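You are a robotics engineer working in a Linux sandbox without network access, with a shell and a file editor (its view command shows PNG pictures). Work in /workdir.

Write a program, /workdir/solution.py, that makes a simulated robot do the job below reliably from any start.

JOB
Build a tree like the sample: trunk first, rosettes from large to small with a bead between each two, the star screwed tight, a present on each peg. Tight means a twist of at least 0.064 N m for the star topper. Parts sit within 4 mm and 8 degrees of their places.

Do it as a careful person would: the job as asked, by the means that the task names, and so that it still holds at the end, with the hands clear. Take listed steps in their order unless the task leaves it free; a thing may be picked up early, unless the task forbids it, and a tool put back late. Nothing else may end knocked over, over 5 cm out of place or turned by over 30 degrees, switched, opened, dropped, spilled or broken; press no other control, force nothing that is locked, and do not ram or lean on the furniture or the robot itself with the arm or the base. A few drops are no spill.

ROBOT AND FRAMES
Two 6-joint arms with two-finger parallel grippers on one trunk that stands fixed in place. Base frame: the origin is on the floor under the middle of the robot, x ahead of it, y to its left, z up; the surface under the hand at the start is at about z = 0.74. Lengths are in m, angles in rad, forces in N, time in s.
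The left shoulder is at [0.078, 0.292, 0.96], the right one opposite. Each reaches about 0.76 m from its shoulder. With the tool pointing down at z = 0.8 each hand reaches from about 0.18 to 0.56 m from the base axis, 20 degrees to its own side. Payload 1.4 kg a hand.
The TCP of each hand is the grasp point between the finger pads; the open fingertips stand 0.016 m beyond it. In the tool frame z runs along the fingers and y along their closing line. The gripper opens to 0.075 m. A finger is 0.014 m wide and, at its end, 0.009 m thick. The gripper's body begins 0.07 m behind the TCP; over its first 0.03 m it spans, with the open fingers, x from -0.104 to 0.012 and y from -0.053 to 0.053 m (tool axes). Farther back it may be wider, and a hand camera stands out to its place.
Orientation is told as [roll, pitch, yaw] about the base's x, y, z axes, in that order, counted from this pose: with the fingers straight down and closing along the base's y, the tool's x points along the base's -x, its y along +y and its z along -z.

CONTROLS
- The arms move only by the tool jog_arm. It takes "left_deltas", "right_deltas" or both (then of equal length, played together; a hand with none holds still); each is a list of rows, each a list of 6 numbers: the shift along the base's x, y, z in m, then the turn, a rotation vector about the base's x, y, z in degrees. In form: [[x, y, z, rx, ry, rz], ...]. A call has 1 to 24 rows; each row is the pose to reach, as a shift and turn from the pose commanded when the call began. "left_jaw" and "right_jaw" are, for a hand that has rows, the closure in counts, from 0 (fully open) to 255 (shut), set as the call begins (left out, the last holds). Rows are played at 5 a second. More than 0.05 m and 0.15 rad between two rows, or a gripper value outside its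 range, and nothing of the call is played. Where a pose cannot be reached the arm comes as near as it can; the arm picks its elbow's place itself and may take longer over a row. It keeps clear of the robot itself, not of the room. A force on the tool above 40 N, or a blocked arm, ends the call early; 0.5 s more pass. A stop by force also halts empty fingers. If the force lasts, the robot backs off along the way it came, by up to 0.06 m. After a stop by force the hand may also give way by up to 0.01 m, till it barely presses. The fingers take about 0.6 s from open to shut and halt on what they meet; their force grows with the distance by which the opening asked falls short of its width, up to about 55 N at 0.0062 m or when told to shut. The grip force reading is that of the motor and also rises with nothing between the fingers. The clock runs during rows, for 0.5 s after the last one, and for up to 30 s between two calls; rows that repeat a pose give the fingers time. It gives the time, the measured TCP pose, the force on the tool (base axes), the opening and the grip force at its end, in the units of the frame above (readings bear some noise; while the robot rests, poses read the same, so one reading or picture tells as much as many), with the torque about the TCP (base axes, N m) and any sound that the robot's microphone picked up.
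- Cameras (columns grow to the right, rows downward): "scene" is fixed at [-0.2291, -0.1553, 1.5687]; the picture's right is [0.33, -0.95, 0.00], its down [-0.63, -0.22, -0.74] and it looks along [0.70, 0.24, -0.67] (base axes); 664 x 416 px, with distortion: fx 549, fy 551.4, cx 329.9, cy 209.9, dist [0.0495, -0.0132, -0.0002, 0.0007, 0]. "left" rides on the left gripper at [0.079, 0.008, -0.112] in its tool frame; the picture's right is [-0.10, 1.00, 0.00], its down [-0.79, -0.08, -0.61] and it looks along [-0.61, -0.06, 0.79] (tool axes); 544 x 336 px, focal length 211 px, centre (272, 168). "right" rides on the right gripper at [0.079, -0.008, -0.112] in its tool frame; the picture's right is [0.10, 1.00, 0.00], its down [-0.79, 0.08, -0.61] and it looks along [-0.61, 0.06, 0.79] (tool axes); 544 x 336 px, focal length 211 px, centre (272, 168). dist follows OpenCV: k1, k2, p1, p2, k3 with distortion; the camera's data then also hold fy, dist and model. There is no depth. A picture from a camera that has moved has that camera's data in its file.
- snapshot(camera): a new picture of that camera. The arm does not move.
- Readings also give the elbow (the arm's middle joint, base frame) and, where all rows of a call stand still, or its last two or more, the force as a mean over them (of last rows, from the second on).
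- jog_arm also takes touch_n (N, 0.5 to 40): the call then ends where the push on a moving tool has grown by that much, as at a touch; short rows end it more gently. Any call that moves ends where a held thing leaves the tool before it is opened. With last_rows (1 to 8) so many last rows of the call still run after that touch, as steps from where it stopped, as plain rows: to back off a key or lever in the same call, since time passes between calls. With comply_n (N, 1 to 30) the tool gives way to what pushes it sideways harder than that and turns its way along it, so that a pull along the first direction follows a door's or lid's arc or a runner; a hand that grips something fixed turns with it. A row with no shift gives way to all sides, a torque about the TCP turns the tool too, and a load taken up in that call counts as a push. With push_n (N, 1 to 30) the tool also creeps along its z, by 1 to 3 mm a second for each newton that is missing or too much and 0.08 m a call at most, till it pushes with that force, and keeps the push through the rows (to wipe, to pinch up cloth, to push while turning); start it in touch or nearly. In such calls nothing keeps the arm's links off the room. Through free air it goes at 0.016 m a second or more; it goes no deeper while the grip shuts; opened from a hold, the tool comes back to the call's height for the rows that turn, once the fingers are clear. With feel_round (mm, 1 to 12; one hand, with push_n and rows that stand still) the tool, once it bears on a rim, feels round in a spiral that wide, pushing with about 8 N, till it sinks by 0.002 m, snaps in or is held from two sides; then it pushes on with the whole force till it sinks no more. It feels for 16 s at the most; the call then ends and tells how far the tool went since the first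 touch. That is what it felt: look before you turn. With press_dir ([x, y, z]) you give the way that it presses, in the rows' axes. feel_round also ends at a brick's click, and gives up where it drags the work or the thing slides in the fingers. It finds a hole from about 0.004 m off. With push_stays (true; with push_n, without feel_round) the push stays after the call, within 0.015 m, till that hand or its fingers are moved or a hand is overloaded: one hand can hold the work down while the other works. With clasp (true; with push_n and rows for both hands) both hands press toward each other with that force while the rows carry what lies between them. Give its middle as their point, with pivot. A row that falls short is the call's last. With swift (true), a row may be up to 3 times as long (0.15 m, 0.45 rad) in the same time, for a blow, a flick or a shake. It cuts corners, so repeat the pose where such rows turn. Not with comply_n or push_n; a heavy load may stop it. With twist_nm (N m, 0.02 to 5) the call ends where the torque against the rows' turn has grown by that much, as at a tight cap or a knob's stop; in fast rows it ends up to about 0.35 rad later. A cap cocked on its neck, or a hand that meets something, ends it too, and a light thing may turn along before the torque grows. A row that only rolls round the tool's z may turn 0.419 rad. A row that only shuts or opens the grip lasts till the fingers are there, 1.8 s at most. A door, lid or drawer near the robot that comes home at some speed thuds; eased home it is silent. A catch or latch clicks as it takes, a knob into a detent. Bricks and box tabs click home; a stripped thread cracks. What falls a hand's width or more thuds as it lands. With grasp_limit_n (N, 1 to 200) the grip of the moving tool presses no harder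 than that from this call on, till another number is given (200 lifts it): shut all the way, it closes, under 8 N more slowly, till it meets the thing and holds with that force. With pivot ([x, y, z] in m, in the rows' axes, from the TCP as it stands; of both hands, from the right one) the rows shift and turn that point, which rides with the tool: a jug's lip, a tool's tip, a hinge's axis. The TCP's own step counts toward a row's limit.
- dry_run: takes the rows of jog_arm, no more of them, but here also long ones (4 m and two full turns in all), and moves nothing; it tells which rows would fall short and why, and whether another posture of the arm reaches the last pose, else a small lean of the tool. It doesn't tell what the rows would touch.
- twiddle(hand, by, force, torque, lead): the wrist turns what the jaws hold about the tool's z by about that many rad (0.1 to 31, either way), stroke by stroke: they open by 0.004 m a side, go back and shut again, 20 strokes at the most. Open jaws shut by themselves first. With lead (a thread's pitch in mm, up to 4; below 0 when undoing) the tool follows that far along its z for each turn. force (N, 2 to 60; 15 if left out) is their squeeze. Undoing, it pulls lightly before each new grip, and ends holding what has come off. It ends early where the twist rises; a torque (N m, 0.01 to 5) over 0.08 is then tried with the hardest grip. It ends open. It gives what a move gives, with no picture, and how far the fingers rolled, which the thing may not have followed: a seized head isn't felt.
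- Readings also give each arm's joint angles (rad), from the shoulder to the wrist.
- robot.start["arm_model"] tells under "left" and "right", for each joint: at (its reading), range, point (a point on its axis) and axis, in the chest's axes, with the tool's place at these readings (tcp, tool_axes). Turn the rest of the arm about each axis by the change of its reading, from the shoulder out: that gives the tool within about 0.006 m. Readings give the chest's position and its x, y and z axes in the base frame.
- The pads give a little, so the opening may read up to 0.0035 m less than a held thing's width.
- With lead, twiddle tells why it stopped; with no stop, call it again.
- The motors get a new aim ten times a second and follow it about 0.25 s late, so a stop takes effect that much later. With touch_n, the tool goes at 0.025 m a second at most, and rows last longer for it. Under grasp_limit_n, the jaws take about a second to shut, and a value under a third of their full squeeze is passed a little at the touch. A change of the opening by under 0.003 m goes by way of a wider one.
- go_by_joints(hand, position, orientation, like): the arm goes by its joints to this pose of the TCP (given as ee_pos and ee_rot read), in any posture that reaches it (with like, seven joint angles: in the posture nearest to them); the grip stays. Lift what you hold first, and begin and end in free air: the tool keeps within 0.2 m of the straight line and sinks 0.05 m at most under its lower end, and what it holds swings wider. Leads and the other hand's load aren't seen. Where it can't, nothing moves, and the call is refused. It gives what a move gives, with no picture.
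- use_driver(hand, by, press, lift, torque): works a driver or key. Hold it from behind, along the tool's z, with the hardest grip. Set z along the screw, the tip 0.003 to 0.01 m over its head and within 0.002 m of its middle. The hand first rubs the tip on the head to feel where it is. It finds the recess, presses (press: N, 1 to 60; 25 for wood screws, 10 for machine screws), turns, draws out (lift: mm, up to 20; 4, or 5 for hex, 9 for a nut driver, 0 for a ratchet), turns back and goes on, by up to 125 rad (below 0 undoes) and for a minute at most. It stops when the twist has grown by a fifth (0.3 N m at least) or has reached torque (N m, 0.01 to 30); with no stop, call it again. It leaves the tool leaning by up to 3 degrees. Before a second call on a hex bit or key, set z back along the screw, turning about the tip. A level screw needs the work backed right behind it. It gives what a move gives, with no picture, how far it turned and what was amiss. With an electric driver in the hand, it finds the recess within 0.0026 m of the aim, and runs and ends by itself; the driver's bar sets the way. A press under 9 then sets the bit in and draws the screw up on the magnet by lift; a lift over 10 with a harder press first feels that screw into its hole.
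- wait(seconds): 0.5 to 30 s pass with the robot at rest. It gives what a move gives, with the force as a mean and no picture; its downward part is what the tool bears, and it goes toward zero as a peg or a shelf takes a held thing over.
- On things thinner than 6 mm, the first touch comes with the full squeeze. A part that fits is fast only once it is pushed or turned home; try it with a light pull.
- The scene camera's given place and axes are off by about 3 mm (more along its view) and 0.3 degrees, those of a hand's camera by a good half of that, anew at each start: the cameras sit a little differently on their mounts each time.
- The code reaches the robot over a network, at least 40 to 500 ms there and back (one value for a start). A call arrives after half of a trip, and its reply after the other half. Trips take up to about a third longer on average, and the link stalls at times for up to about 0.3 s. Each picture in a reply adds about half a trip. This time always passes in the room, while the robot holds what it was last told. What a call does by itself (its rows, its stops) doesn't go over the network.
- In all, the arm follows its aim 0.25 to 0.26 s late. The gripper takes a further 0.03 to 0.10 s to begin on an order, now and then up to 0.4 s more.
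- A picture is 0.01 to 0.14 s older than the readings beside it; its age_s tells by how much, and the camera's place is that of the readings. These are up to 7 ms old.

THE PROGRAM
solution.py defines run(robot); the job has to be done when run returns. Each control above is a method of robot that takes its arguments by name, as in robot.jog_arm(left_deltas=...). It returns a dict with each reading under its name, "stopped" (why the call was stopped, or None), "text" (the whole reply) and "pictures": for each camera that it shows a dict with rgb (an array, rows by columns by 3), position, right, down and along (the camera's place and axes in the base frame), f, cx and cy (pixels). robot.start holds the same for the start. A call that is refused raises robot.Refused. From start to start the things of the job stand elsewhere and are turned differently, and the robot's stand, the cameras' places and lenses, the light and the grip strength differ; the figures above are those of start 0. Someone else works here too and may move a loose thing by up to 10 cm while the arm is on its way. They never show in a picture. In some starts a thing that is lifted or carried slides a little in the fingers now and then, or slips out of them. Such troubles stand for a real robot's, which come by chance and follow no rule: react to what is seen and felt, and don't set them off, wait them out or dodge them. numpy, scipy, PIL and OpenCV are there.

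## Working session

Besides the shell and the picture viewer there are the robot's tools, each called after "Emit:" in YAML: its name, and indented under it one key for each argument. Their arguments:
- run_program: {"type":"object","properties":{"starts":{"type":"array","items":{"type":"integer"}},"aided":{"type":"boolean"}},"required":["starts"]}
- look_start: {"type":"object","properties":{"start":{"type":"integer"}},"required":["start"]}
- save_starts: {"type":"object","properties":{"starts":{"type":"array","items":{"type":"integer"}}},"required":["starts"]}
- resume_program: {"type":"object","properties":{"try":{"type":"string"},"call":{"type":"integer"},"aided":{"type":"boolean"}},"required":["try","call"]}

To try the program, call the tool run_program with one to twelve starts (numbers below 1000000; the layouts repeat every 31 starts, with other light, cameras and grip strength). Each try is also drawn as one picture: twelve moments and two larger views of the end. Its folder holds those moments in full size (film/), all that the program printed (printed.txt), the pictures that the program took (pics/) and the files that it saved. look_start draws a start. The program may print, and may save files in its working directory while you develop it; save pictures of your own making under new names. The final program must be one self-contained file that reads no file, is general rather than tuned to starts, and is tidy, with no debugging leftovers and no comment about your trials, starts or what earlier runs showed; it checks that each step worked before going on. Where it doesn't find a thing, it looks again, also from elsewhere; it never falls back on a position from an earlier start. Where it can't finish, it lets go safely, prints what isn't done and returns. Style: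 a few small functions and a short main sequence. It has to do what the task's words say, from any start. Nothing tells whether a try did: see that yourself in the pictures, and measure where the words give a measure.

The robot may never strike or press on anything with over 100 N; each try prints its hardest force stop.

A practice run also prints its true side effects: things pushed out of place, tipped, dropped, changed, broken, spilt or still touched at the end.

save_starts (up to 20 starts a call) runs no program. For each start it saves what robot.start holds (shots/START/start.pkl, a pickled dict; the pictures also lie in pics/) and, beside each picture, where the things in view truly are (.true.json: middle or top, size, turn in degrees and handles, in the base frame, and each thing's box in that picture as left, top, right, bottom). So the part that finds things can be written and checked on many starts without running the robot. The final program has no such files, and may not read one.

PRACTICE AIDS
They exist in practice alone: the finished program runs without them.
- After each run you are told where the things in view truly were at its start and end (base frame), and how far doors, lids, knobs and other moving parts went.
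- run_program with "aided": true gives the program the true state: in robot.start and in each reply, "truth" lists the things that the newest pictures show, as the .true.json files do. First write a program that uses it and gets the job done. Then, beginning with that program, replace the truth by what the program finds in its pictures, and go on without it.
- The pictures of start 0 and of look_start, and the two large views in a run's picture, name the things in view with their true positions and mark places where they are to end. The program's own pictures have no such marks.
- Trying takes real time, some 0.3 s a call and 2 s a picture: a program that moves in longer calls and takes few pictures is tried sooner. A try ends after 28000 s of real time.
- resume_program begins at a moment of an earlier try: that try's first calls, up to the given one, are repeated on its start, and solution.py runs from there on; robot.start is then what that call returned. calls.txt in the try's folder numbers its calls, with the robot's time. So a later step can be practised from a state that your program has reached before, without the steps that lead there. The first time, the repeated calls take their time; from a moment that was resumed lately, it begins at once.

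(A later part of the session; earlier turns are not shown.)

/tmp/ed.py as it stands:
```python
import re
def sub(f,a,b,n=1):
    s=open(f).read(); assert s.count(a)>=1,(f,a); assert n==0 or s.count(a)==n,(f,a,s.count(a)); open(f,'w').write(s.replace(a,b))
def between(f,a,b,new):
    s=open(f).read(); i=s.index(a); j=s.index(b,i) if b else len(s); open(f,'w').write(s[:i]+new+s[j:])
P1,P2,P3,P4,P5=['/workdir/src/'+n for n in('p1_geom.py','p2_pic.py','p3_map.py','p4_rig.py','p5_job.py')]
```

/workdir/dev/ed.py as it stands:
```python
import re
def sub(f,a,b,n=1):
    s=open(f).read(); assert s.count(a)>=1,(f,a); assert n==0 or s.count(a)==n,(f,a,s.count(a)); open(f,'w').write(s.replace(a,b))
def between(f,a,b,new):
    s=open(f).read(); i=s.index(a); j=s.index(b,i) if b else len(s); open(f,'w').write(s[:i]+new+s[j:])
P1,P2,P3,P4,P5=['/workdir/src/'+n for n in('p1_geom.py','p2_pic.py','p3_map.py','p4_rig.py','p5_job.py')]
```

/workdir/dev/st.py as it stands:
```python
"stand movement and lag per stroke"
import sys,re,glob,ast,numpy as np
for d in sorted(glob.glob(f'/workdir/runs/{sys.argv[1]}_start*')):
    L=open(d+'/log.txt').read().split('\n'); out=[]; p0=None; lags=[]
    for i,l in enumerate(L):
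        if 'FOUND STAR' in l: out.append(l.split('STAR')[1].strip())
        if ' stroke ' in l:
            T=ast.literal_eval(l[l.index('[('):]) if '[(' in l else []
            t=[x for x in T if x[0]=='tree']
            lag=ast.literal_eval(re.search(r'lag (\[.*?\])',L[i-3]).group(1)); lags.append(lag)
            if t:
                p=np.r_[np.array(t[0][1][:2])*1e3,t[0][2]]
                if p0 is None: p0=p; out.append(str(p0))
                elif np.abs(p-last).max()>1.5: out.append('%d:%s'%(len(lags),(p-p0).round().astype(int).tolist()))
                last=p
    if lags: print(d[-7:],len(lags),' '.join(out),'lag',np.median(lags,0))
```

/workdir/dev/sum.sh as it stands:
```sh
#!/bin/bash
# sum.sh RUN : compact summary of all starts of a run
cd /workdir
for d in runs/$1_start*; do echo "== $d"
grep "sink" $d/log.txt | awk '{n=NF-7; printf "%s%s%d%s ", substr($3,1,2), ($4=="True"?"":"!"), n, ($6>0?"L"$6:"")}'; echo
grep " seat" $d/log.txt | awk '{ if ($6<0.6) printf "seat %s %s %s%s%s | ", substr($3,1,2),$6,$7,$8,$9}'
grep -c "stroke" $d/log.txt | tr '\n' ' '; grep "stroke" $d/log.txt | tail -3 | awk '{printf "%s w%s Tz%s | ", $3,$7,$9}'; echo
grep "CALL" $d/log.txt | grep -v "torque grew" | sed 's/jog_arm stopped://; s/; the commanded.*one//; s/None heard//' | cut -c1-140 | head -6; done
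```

```bash
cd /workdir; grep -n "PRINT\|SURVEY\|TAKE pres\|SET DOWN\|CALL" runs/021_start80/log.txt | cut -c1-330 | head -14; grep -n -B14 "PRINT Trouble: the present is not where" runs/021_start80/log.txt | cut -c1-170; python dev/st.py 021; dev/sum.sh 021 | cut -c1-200
```

```text
79:  25.0 SURVEY 7 True [563.7, -91.1, 995.5] yaw 87.0 [('be', 11, 424, -51), ('be', 11, 454, 33), ('be', 11, 452, -11), ('be', 11, 445, -105), ('ro', 34, 464, 144), ('ro', 52, 531, 300), ('ro', 70, 638, 111), ('st', 25, 655, -541), ('be', 11, 385, -141), ('pr', 14, 703, -77), ('ro', 27, 424, -309), ('ro', 44, 512, -480), ('pr',
90:  64.6 TAKE present r14 right yaw-0 tilt 44 gap 12 [675.6, -131.9, 740.2] call 25
104:  92.2 SET DOWN at [520.0, -280.0, 740.0]
108: 102.4 PRINT Trouble: the present is not where it was.
187: 131.7 SURVEY 18 True [563.1, -91.2, 995.5] yaw 86.0 [('be', 11, 424, -51), ('be', 11, 454, 33), ('be', 11, 452, -11), ('be', 11, 445, -105), ('ro', 34, 464, 144), ('ro', 52, 531, 300), ('ro', 70, 638, 111), ('ro', 62, 661, -338), ('st', 25, 654, -540), ('pr', 14, 524, -279), ('ro', 27, 424, -310), ('ro', 44, 511, -480), ('p
894:1223.8 CALL 559 jog_arm stopped: stopped in row 9 (right hand): the torque grew by the amount asked; the commanded pose is now the measured one heard: None []
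902:1238.6 CALL 565 jog_arm stopped: stopped in row 2 (right hand): the torque grew by the amount asked; the commanded pose is now the measured one heard: None []
919:1267.1 SURVEY 97 True [557.1, -86.7, 995.5] yaw 82.0 [('pr', 14, 524, -279), ('pr', 14, 783, -130)]
930:1280.7 TAKE present r14 right yaw+0 tilt 47 gap 27 [523.6, -279.7, 739.4] call 592
967:1316.9 PRINT Trouble: no hand can get at the part.
980:1343.8 SURVEY 111 True [557.1, -86.7, 995.5] yaw 82.0 [('pr', 14, 782, -131)]
981:1343.8 PRINT Trouble: no hand can get at the part.
994:1371.3 SURVEY 118 True [557.1, -86.7, 995.5] yaw 82.0 [('pr', 14, 784, -130)]
995:1371.3 PRINT Trouble: no hand can get at the part.
94-  73.0       play 29 r at [677.0, -131.5, 752.2] yt 15 44 lag [-0.6, -0.1, -2.1] w 26.7 F [0.7, 0.6, 0.9] Tz 0.04 
95-  74.3       play 30 r at [674.6, -132.7, 775.7] yt 15 44 lag [-2.7, -1.2, -8.6] w 26.7 F [-1.7, -0.4, -0.5] Tz -0.02 
96-  74.3 took; width 26.7 foot-corner [-1.5, -0.4, -12.0]
97-  85.5       play 31 r at [519.1, -278.2, 786.3] yt 3 44 lag [-2.1, 1.7, -5.7] w 26.7 F [-0.3, -0.4, -0.2] Tz 0.04 
98-  86.9       play 32 r at [519.2, -279.7, 786.4] yt 3 44 lag [-2.0, 0.2, -5.6] w 26.7 F [0.3, -0.1, -0.1] Tz 0.05 
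99-  86.9    locate #9 right gold sup 0.89 [-0.2, -0.3, -0.6]
100-  86.9 grip present True 0.89 [-0.2, -0.3, -0.6]
101-  89.5       play 34 r at [522.8, -279.9, 752.7] yt 2 45 lag [1.0, -0.3, 2.1] w 26.7 F [-2.4, -1.0, 2.2] Tz 0.01 
102-  90.8       play 35 r at [522.4, -280.2, 752.5] yt 2 45 lag [0.7, -0.6, 1.9] w 40.5 F [-0.3, 1.0, 0.3] Tz -0.02 
103-  92.2       play 36 r at [508.3, -279.3, 779.4] yt 2 45 lag [0.6, 1.0, -1.2] w 40.5 F [1.1, -1.2, -1.2] Tz 0.01 
104-  92.2 SET DOWN at [520.0, -280.0, 740.0]
105- 101.0       play 37 r at [682.4, -88.5, 806.1] yt 29 47 lag [-0.5, -0.7, 2.1] w 49.5 F [-5.3, -2.4, 1.2] Tz 0.02 
106- 102.4       play 38 r at [682.3, -87.9, 806.5] yt 29 47 lag [-0.7, -0.2, 2.5] w 49.5 F [-1.0, -0.8, 0.8] Tz 0.02 
107- 102.4    locate #10 right gold sup 0.00 [-0.0, -0.0, 0.0]
108: 102.4 PRINT Trouble: the present is not where it was.
start60 25 right [0.7, 0.5, -5.8] [ 520. -118.  -91.] right [0.4, 1.0, -8.0] right [0.8, 0.2, -10.5] 25:[-4, 2, -4] lag [-0.1  0.  -1.7]
start61 25 left [-1.0, -0.4, -3.9] [505.  28.  86.] 6:[3, 2, -1] left [3.2, 1.4, -6.8] left [3.1, 1.7, -6.7] 13:[1, 3, 0] left [-0.8, 3.7, -8.2] 25:[0, 8, -3] lag [ 0.   0.  -3.6]
start67 25 left [0.2, 0.2, -2.0] [614.  11. -85.] left [0.9, -0.9, -4.1] 13:[1, 2, 0] 14:[3, 3, -2] 16:[6, 5, -4] left [7.9, 3.7, -6.2] left [8.2, 2.9, -6.9] left [8.2, 3.1, -6.9] 25:[8, 7, -11] lag [ 0.   0.1 -3.1]
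start68 25 right [0.8, 1.3, -4.4] [ 560. -105.  -91.] right [2.4, 1.0, -7.1] right [2.3, 0.8, -9.2] 25:[-3, 3, -5] lag [ 0.   0.  -2.5]
start69 25 left [-0.6, 2.2, -2.9] [468.  79. -89.] left [0.6, 0.5, -5.7] left [0.9, 1.1, -7.9] 24:[-3, 0, -3] 25:[-4, 2, -6] lag [ 0.   0.  -2.7]
start72 25 right [0.4, -0.7, -1.0] [410. -70. -91.] 9:[-2, 1, 1] right [-1.7, 0.2, -3.1] right [-1.5, 0.2, -5.6] 24:[-3, 1, -1] 25:[-6, 3, -2] lag [-0.1  0.  -2.2]
start76 26 right [0.8, 2.5, -8.5] [545. -47. -92.] right [1.0, 3.0, -10.7] right [0.6, 3.4, -12.8] 26:[-2, 4, -4] lag [ 0.   0.  -2.2]
start78 26 left [-0.6, -1.1, -3.2] [448.  19. -85.] 4:[2, 1, -1] 6:[4, 2, -3] left [4.6, 1.0, -5.3] left [5.3, 1.7, -5.1] left [4.7, 0.8, -6.0] 13:[3, 4, -2] 16:[7, 6, -5] left [8.1, 4.3, -7.5] left [8.2, 3.9, -8.2] left [8.2, 4.7, -8.0] 26:[11, 11, -12] lag [ 0.    0.6  -2.25]
start80 25 right [1.1, 0.6, -5.4] [563. -91. -94.] right [1.3, 0.5, -7.8] right [0.9, 0.8, -9.7] 24:[-2, 2, -1] 25:[-4, 4, -4] lag [ 0.   0.  -3.1]
start88 25 right [2.4, -0.8, -4.2] [439. -51. -94.] right [1.9, -0.6, -6.6] 15:[-2, 2, 2] right [-0.3, 1.0, -8.9] 19:[-8, 4, 6] 24:[-8, 7, 3] 25:[-8, 6, -2] lag [-0.1  0.1 -2.5]
start89 26 right [-1.9, 0.6, -3.3] [464. -92. -90.] right [-0.2, 1.3, -5.7] right [-0.1, 1.2, -7.9] 25:[-1, 1, -2] 26:[-4, 3, -5] lag [ 0.    0.1  -1.35]
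start90 25 right [1.9, -0.4, -5.8] [514. -74. -87.] right [1.2, 0.4, -8.1] right [1.4, -0.2, -10.5] 24:[-3, 1, -1] 25:[-6, 6, -7] lag [ 0.   0.  -2.4]
== runs/021_start60
tr7 ro5L3 be5 ro5 be3 ro4L3 be6 ro3 be4 ro4 be4 ro4 st2 pr2 pr2 
25 False w48 Tz0.03 | True w10 Tz-0.03 | True w10 Tz0.05 | 
== runs/021_start61
tr3 ro3 be3 ro3 be4 ro3 be4 ro3 be3 ro4 be3 ro3 st1 pr2 pr3 
25 False w9 Tz0.0 | True w48 Tz-0.08 | True w48 Tz-0.1 | 
== runs/021_start67
tr3 ro5 be2L3 ro4L6 be3L2 ro4L1 be2L3 ro4L6 be3L3 ro3L1 be3L3 ro2 st2 pr2 
25 False w10 Tz0.03 | True w48 Tz-0.07 | True w9 Tz-0.15 | 
== runs/021_start68
tr2 ro5L4 be2 ro3 be3 ro3L5 be3 ro7 be4 ro2 be3 ro4 st2 pr3 pr2 
25 False w48 Tz0.04 | True w10 Tz-0.04 | True w9 Tz-0.1 | 
== runs/021_start69
tr4 ro5 be3 ro4 be3 ro4 be4 ro2 be3 ro5 be3 ro3 st1 pr2 pr3 
seat ro 0.57 [-0.1,0.3,-1.4] | seat ro 0.55 [-0.2,0.1,-0.8] | 25 False w10 Tz0.08 | True w48 Tz-0.03 | True w48 Tz-0.1 | 
== runs/021_start72
tr6 ro3 be4 ro4 be5 ro3 be3 ro3 be4 ro4 be4 ro5 st2 pr2 pr2 
seat be 0.57 [-2.1,-2.1,2.0] | 25 False w48 Tz0.01 | True w10 Tz-0.1 | True w10 Tz-0.09 | 
== runs/021_start76
tr5 ro3 be3 ro2 be5 ro4 be5 ro3 be3 ro3 be3 ro2 st3 pr2 pr!7 pr2 
seat be 0.00 [0.0,-0.0,0.0] | seat be 0.00 [0.0,0.0,0.0] | seat pr 0.59 [-0.3,0.2,0.6] | 26 False w48 Tz0.06 | True w10 Tz0.04 | True w10 Tz-0.01 | 
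 580.1 CALL 312  stopped in row 9 (left hand): the held thing left the tool []
== runs/021_start78
tr8 ro3 be6 ro7 be6 ro4 be10 ro6 be8 ro3 be7 ro5 st1 pr2 pr3 
seat ro 0.14 [-0.4,-0.3,-0.6] | seat be 0.56 [-0.5,-0.5,-1.3] | seat ro 0.30 [-0.6,-0.5,-1.2] | seat ro 0.53 [-0.1,0.4,-1.0] | 26 False w48 Tz0.09 | True w10 Tz0.01 | True w9 Tz-0.07 | 
== runs/021_start80
tr2 ro4L4 be3 ro3 be3 ro2L5 be5 ro4 be3 ro3 be4 ro2 st2 pr2 
25 False w10 Tz0.05 | True w48 Tz-0.07 | True w48 Tz-0.07 | 
== runs/021_start88
tr3 ro3 be4 ro4 be3 ro3 be2 ro4 be3 ro5 be3 ro4 st2 pr2 pr2 
25 False w48 Tz0.02 | True w9 Tz-0.1 | True w10 Tz-0.09 | 
== runs/021_start89
tr3 ro2 be4 ro5 be5 ro2 be4 ro4 be4 ro7 be3 ro3 st1 pr2 pr2 
26 False w10 Tz0.07 | True w48 Tz-0.08 | True w48 Tz-0.07 | 
== runs/021_start90
tr2 ro3 be2 ro3 be2 ro3 be4 ro3 be4 ro4 be3 ro3L2 st1 pr2 pr2 
25 False w48 Tz0.08 | True w10 Tz-0.06 | True w10 Tz-0.06 | 
```

```bash
cd /workdir; grep -n "PRINT\|SURVEY\|TAKE\|SET DOWN\|CALL\|seat" runs/021_start76/log.txt | grep -v "seat.*True" | cut -c1-250 | sed -n '1,6p;12,45p'; grep -B9 "PRINT Trouble: the present is not where" runs/021_start76/log.txt | cut -c1-150 | head -44
```

```text
134:  26.9 SURVEY 7 True [538.8, -45.8, 995.5] yaw 87.0 [('be', 11, 438, 93), ('be', 11, 433, -96), ('pr', 14, 664, 43), ('ro', 32, 510, 157), ('be', 11, 389, -36), ('ro', 67, 664, 210), ('ro', 60, 616, -249), ('tr', 15, 377, -177), ('be', 11, 375, 5
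145:  66.7 TAKE trunk r15 right yaw-10 tilt 47 gap 18 [380.0, -174.7, 734.9] call 25
206: 138.2 TAKE rosette r67 left yaw+0 tilt 50 gap 17 [672.3, 208.9, 735.4] call 67
255: 205.5 TAKE bead r11 right yaw-1 tilt 47 gap 14 [438.4, 101.0, 737.6] call 100
313: 270.6 TAKE rosette r60 right yaw-0 tilt 44 gap 14 [625.9, -246.0, 735.2] call 138
360: 327.9 TAKE bead r11 right yaw-0 tilt 47 gap 16 [436.4, -91.1, 735.2] call 169
570: 583.1 PRINT Trouble: the left arm stopped: stopped in row 9 (left hand): the held thing left the tool; the commanded pose is now the measured one.
725: 641.1 SURVEY 81 False [540.7, -45.9, 995.5] yaw 91.0 [('ro', 33, 511, 156), ('be', 11, 408, 33), ('be', 11, 430, 140), ('st', 25, 392, -271), ('pr', 14, 665, 42), ('pr', 14, 696, -85), ('ro', 26, 476, -253)]
732: 663.8 seat bead False sup 0.00 [0.0, -0.0, 0.0]
739: 676.8 seat bead False sup 0.00 [0.0, 0.0, 0.0]
750: 687.7 TAKE bead r11 left yaw+0 tilt 47 gap 16 [411.5, 29.1, 736.6] call 364
796: 740.4 TAKE rosette r33 left yaw-0 tilt 50 gap 17 [516.9, 154.4, 734.6] call 394
842: 790.3 TAKE bead r11 left yaw-0 tilt 47 gap 16 [433.2, 138.4, 735.9] call 424
891: 846.5 TAKE rosette r26 right yaw-80 tilt 44 gap 13 [481.1, -251.5, 736.0] call 457
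960: 898.5 TAKE star r25 right yaw+55 tilt 47 gap 48 [393.3, -269.3, 734.8] call 488
1185:1429.6 CALL 680 jog_arm stopped: stopped in row 9 (right hand): the torque grew by the amount asked; the commanded pose is now the measured one heard: None []
1192:1445.5 CALL 685 jog_arm stopped: stopped in row 2 (right hand): the torque grew by the amount asked; the commanded pose is now the measured one heard: None []
1209:1479.2 SURVEY 128 True [533.2, -42.9, 995.5] yaw 84.0 [('pr', 14, 664, 43), ('pr', 14, 695, -86)]
1220:1493.2 TAKE present r14 left yaw-10 tilt 50 gap 13 [669.1, 39.2, 738.0] call 712
1274:1548.2 PRINT Trouble: the present is not where it was.
1285:1575.5 SURVEY 143 True [533.2, -42.9, 995.5] yaw 84.0 [('pr', 14, 695, -85)]
1300:1588.5 PRINT Trouble: the present is not where it was.
1311:1614.4 SURVEY 151 True [533.2, -42.9, 995.5] yaw 84.0 [('pr', 14, 695, -85)]
1326:1627.3 PRINT Trouble: the present is not where it was.
1339:1658.3 SURVEY 160 True [533.2, -42.9, 995.5] yaw 84.0 [('pr', 14, 695, -86)]
1354:1671.1 PRINT Trouble: the present is not where it was.
1365:1696.7 SURVEY 168 True [533.2, -42.9, 995.5] yaw 84.0 [('pr', 14, 695, -84)]
1376:1709.7 TAKE present r14 right yaw+20 tilt 53 gap 10 [701.7, -79.5, 738.3] call 837
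1448:1811.1 PRINT The tree is built.
1548.2    locate #136 right gold sup 0.45 [1.0, -0.0, 1.8]
1548.2    locate #135 right gold sup 0.34 [-0.5, 1.8, 1.5]
1548.2    locate #136 right gold sup 0.45 [1.0, -0.0, 1.8]
1548.2    locate #135 right gold sup 0.46 [1.1, 0.2, 1.8]
1548.2    locate #136 right gold sup 0.44 [-0.5, 0.7, 0.2]
1548.2    locate #135 right gold sup 0.34 [-0.5, 1.8, 1.5]
1548.2    locate #135 right gold sup 0.49 [1.0, 0.5, 1.9]
1548.2    locate #136 right gold sup 0.45 [1.0, -0.0, 1.8]
1548.2    locate #136 right gold sup 0.49 [-0.3, 0.3, -0.1]
1548.2 PRINT Trouble: the present is not where it was.
--
1588.5    locate #144 right gold sup 0.44 [0.3, 0.6, 1.5]
1588.5    locate #143 right gold sup 0.34 [0.2, 0.8, 1.2]
1588.5    locate #144 right gold sup 0.44 [0.3, 0.6, 1.5]
1588.5    locate #143 right gold sup 0.46 [0.7, 0.6, 1.7]
1588.5    locate #144 right gold sup 0.44 [0.1, -0.0, 0.1]
1588.5    locate #143 right gold sup 0.34 [0.2, 0.8, 1.2]
1588.5    locate #143 right gold sup 0.49 [1.0, 0.4, 1.8]
1588.5    locate #144 right gold sup 0.44 [0.3, 0.6, 1.5]
1588.5    locate #144 right gold sup 0.48 [0.3, -0.3, -0.1]
1588.5 PRINT Trouble: the present is not where it was.
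--
1627.3    locate #152 right gold sup 0.44 [-0.1, 1.1, 1.5]
1627.3    locate #151 right gold sup 0.35 [0.5, 0.5, 1.2]
1627.3    locate #152 right gold sup 0.44 [-0.1, 1.1, 1.5]
1627.3    locate #151 right gold sup 0.46 [1.0, 0.2, 1.6]
1627.3    locate #152 right gold sup 0.44 [-0.3, 0.3, 0.1]
1627.3    locate #151 right gold sup 0.35 [0.5, 0.5, 1.2]
1627.3    locate #151 right gold sup 0.49 [0.9, 0.4, 1.7]
1627.3    locate #152 right gold sup 0.44 [-0.1, 1.1, 1.5]
1627.3    locate #152 right gold sup 0.48 [0.2, -0.3, -0.1]
1627.3 PRINT Trouble: the present is not where it was.
--
1671.1    locate #161 right gold sup 0.44 [1.1, -0.4, 1.5]
1671.1    locate #160 right gold sup 0.34 [-0.1, 1.1, 1.1]
1671.1    locate #161 right gold sup 0.44 [1.1, -0.4, 1.5]
1671.1    locate #160 right gold sup 0.45 [1.2, 0.1, 1.7]
1671.1    locate #161 right gold sup 0.45 [0.7, -0.7, 0.1]
1671.1    locate #160 right gold sup 0.34 [-0.1, 1.1, 1.1]
1671.1    locate #160 right gold sup 0.49 [1.0, 0.4, 1.8]
1671.1    locate #161 right gold sup 0.44 [1.1, -0.4, 1.5]
1671.1    locate #161 right gold sup 0.46 [-0.2, 0.2, -0.1]
1671.1 PRINT Trouble: the present is not where it was.
```

```bash
cd /workdir; grep -B6 -A4 "held thing left" runs/021_start76/log.txt | head -16 | cut -c1-170; grep " stroke " runs/021_start78/log.txt | cut -c8-150 | sed "s/, /,/g; s/('star.*//" | head -18; grep "locate.*brown sup\|seat" runs/021_start78/log.txt | awk '{ if ($2=="seat") print; else printf "%s%s ", substr($4,1,1), $7}' | cut -c1-330 | tail -22
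```

```text
 570.2       play 307 l at [379.5, 50.5, 739.4] yt -38 47 lag [-0.1, -0.8, -0.3] w 44.6 F [-0.7, 0.9, 1.2] Tz -0.01 
 573.7       play 308 l at [380.9, 50.2, 739.9] yt -38 47 lag [1.2, -1.2, 0.2] w 21.2 F [-0.8, -0.2, 0.8] Tz 0.0 
 575.2       play 309 l at [380.8, 51.3, 766.6] yt -38 47 lag [1.2, -0.0, -3.0] w 21.1 F [1.6, -1.3, -2.2] Tz 0.05 
 575.2 took; width 21.2 foot-corner [-2.9, 2.2, -3.2]
 578.6       play 310 r at [358.9, -382.1, 1095.7] yt -15 43 lag [1.3, -0.1, 0.3] w 33.9 F [-1.1, 0.3, -1.8] Tz -0.02 
 580.1       play 311 r at [359.0, -382.1, 1095.8] yt -15 43 lag [1.4, -0.1, 0.4] w 33.9 F [-0.1, 1.2, -0.8] Tz -0.06 
 580.1 CALL 312 jog_arm stopped: stopped in row 9 (left hand): the held thing left the tool; the commanded pose is now the measured one heard: None []
 583.1       play 312 l at [476.3, -6.1, 1003.1] yt -37 48 lag [0.0, 0.0, 0.0] w 0.2 F [-0.2, -0.4, -0.7] Tz 0.03 stopped in row 9 (left hand): the held thing left the to
 583.1 PRINT Trouble: the left arm stopped: stopped in row 9 (left hand): the held thing left the tool; the commanded pose is now the measured one.
 585.6       play 313 l at [269.7, 131.7, 1017.5] yt -5 7 lag [2.0, 1.3, -6.0] w 74.4 F [-1.4, 0.7, -2.0] Tz -0.01 
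 588.4       play 314 l at [269.3, 132.2, 1017.8] yt -5 7 lag [1.6, 1.8, -5.7] w 74.4 F [0.0, -0.1, -0.4] Tz -0.02 
 590.9       play 316 l at [343.6, 148.9, 1042.3] yt -15 32 lag [-1.2, 0.2, -1.9] w 74.4 F [0.7, -1.2, 0.8] Tz -0.02 
 592.4       play 317 l at [343.4, 148.7, 1042.2] yt -15 32 lag [-1.3, -0.0, -2.0] w 74.4 F [0.1, -0.2, 0.3] Tz -0.01 
stroke False plate -80 w 10 Tz 0.0 strain [1.5,0.5] drift [0.0,0.0] [('tree',[0.448,0.019,0.868],-85.0,0),
stroke False plate 10 w 48 Tz 0.04 strain [0.6,1.3] drift [1.0,0.4] [('tree',[0.448,0.019,0.868],-85.0,0),
stroke False plate -80 w 10 Tz 0.01 strain [0.4,0.7] drift [1.5,1.3] [('tree',[0.448,0.019,0.868],-85.0,0),
stroke False plate 10 w 48 Tz 0.08 strain [1.5,0.2] drift [1.7,1.7] [('tree',[0.45,0.02,0.868],-86.0,0),
stroke False plate -81 w 9 Tz 0.05 strain [0.9,1.4] drift [2.8,1.9] [('tree',[0.45,0.02,0.868],-86.0,0),
stroke False plate 10 w 48 Tz -0.01 strain [1.3,2.3] drift [3.4,2.8] [('tree',[0.452,0.021,0.868],-88.0,0),
stroke False plate -80 w 10 Tz 0.05 strain [1.2,3.5] drift [4.4,4.5] [('tree',[0.452,0.021,0.868],-88.0,0),
stroke False plate 9 w 48 Tz 0.06 strain [-4.1,-3.8] drift [5.2,6.9] [('tree',[0.452,0.021,0.868],-88.0,0),
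stroke False plate -80 w 10 Tz 0.05 strain [-2.0,-2.8] drift [2.3,4.2] [('tree',[0.452,0.022,0.868],-88.0,0),
stroke False plate 10 w 48 Tz 0.01 strain [0.4,0.8] drift [0.9,2.3] [('tree',[0.453,0.022,0.868],-89.0,0),
stroke False plate -80 w 10 Tz -0.04 strain [-0.9,0.8] drift [1.2,2.9] [('tree',[0.453,0.022,0.868],-89.0,0),
stroke False plate 10 w 48 Tz 0.05 strain [-0.6,1.1] drift [0.6,3.4] [('tree',[0.453,0.022,0.868],-89.0,0),
stroke False plate -80 w 9 Tz 0.03 strain [-0.9,-3.1] drift [0.2,4.2] [('tree',[0.451,0.023,0.868],-87.0,0),
stroke False plate 10 w 48 Tz 0.0 strain [-0.7,1.0] drift [-0.4,2.0] [('tree',[0.451,0.023,0.868],-87.0,0),
stroke False plate -80 w 10 Tz 0.02 strain [1.9,-1.5] drift [-0.9,2.7] [('tree',[0.452,0.023,0.868],-88.0,0),
stroke False plate 10 w 48 Tz -0.03 strain [2.5,2.4] drift [0.5,1.7] [('tree',[0.455,0.025,0.868],-90.0,0),
stroke False plate -80 w 9 Tz 0.04 strain [-3.4,-2.9] drift [2.2,3.4] [('tree',[0.455,0.025,0.868],-90.0,0),
stroke False plate 11 w 48 Tz 0.02 strain [0.0,-0.3] drift [-0.1,1.4] [('tree',[0.456,0.025,0.868],-91.0,0),
l0.98 l0.89 l0.98 l0.89 l0.98 l0.87 l0.57 r0.94 l0.74  105.4 seat trunk True sup 0.74 [-1.1, -1.0, -1.5]
l0.00 l1.00 l0.81 l1.00 l0.81 l1.00 l0.79 l0.77 r1.00 l0.14  224.6 seat rosette False sup 0.14 [-0.4, -0.3, -0.6]
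l0.80  292.9 seat rosette True sup 0.80 [-1.3, -1.3, 1.6]
 340.0 seat bead True sup 0.76 [-0.1, 0.1, -1.0]
r0.91 r0.85 r0.91 r0.85 r0.91 r0.82 r1.00 l0.78 r0.72  391.9 seat rosette True sup 0.72 [-1.2, 1.4, 0.4]
 447.2 seat bead True sup 0.56 [-0.5, -0.5, -1.3]
l1.00 l0.88 l1.00 l0.88 l1.00 l0.88 l0.97 r1.00 l0.96 r1.00 l0.30  494.3 seat rosette False sup 0.30 [-0.6, -0.5, -1.2]
l0.74  565.0 seat rosette True sup 0.74 [-1.9, -2.1, 2.7]
 624.5 seat bead True sup 0.82 [0.1, 0.2, -0.4]
r0.97 r0.94 r0.97 r0.94 r0.97 r0.94 r0.97 l0.92 r0.97 l0.92 r0.76  679.6 seat rosette True sup 0.76 [-0.2, -0.3, -2.1]
 736.9 seat bead True sup 0.89 [0.0, -0.3, -0.7]
r0.96 r0.91 r0.96 r0.91 r0.93 r0.88 r1.00 l0.90 r1.00 l0.91 r0.76  783.2 seat rosette True sup 0.76 [-0.5, -0.4, -1.7]
 833.9 seat bead True sup 0.87 [0.7, -1.2, -0.9]
l0.93 l0.73 l0.93 l0.73 l0.93 l0.64 l0.62 r1.00 l0.53  879.9 seat rosette True sup 0.53 [-0.1, 0.4, -1.0]
r0.76 l0.88 r0.84 l0.91 1503.9 seat present True sup 0.77 [1.4, -0.5, -0.5]
1556.3 seat present True sup 0.79 [-0.3, 0.2, -0.8]
```

```bash
cd /workdir; ls; ls dev src runs | head -150; wc -l src/*.py; ls /tmp/ed.py
```

```text
__pycache__
dev
pics
runs
shots
solution.py
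src
src_017
src_018
src_019
src_021
src_ctx3
start0
dev:
a.png
a8.py
a9.py
an.py
base.py
c1.py
c10.py
c2.py
c3.py
c4.py
c5.py
c6.py
c7.py
c8.py
c9.py
cal.pkl
debug.py
e1.py
e2.py
e3.py
e4.py
e5.py
e6.py
e7.py
e8.py
ed.py
f1.py
f2.py
g1.py
g2.py
g3.py
g4.py
g5.py
h1.py
h2.py
h3.py
h4.py
h5.py
h6.py
h7.py
h8.py
h9.py
k0.py
k1.py
kin.py
l1.py
l2.py
lay.py
lay2.py
lib.py
m.png
mk.sh
mont.py
ov.py
p1.py
p2.py
s1.py
show.py
sim.py
st.py
sum.sh
sv.py
t1.py
tr.py
v1.py
w1.py
w2.py
x1.py
zoom.py

runs:
003_start0
004_start0
005_start0
006_start0
007_start3
007_start5
007_start7
007_start8
008_start1
008_start2
009_start0
009_start3
009_start8
010_start0
010_start3
010_start8
011_start0
011_start3
011_start8
012_start0
012_start3
012_start8
013_start0
013_start8
014_start0
014_start1
014_start2
014_start3
014_start4
014_start7
015_start0
016_start0
017_start0
017_start1
017_start13
017_start18
017_start6
017_start9
018_start33
018_start34
018_start35
018_start37
018_start38
018_start39
018_start40
018_start41
018_start42
018_start43
018_start45
018_start46
019_start47
019_start48
019_start50
019_start51
019_start52
019_start53
019_start54
019_start55
019_start56
019_start57
019_start58
019_start59
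020_start47
021_start60
021_start61
021_start67
021_start68
021_start69
021_start72
021_start76
021_start78
021_start80
021_start88
021_start89
021_start90

src:
p1_geom.py
  295 src/p1_geom.py
  248 src/p2_pic.py
  224 src/p3_map.py
  183 src/p4_rig.py
  617 src/p5_job.py
 1567 total
/tmp/ed.py
```

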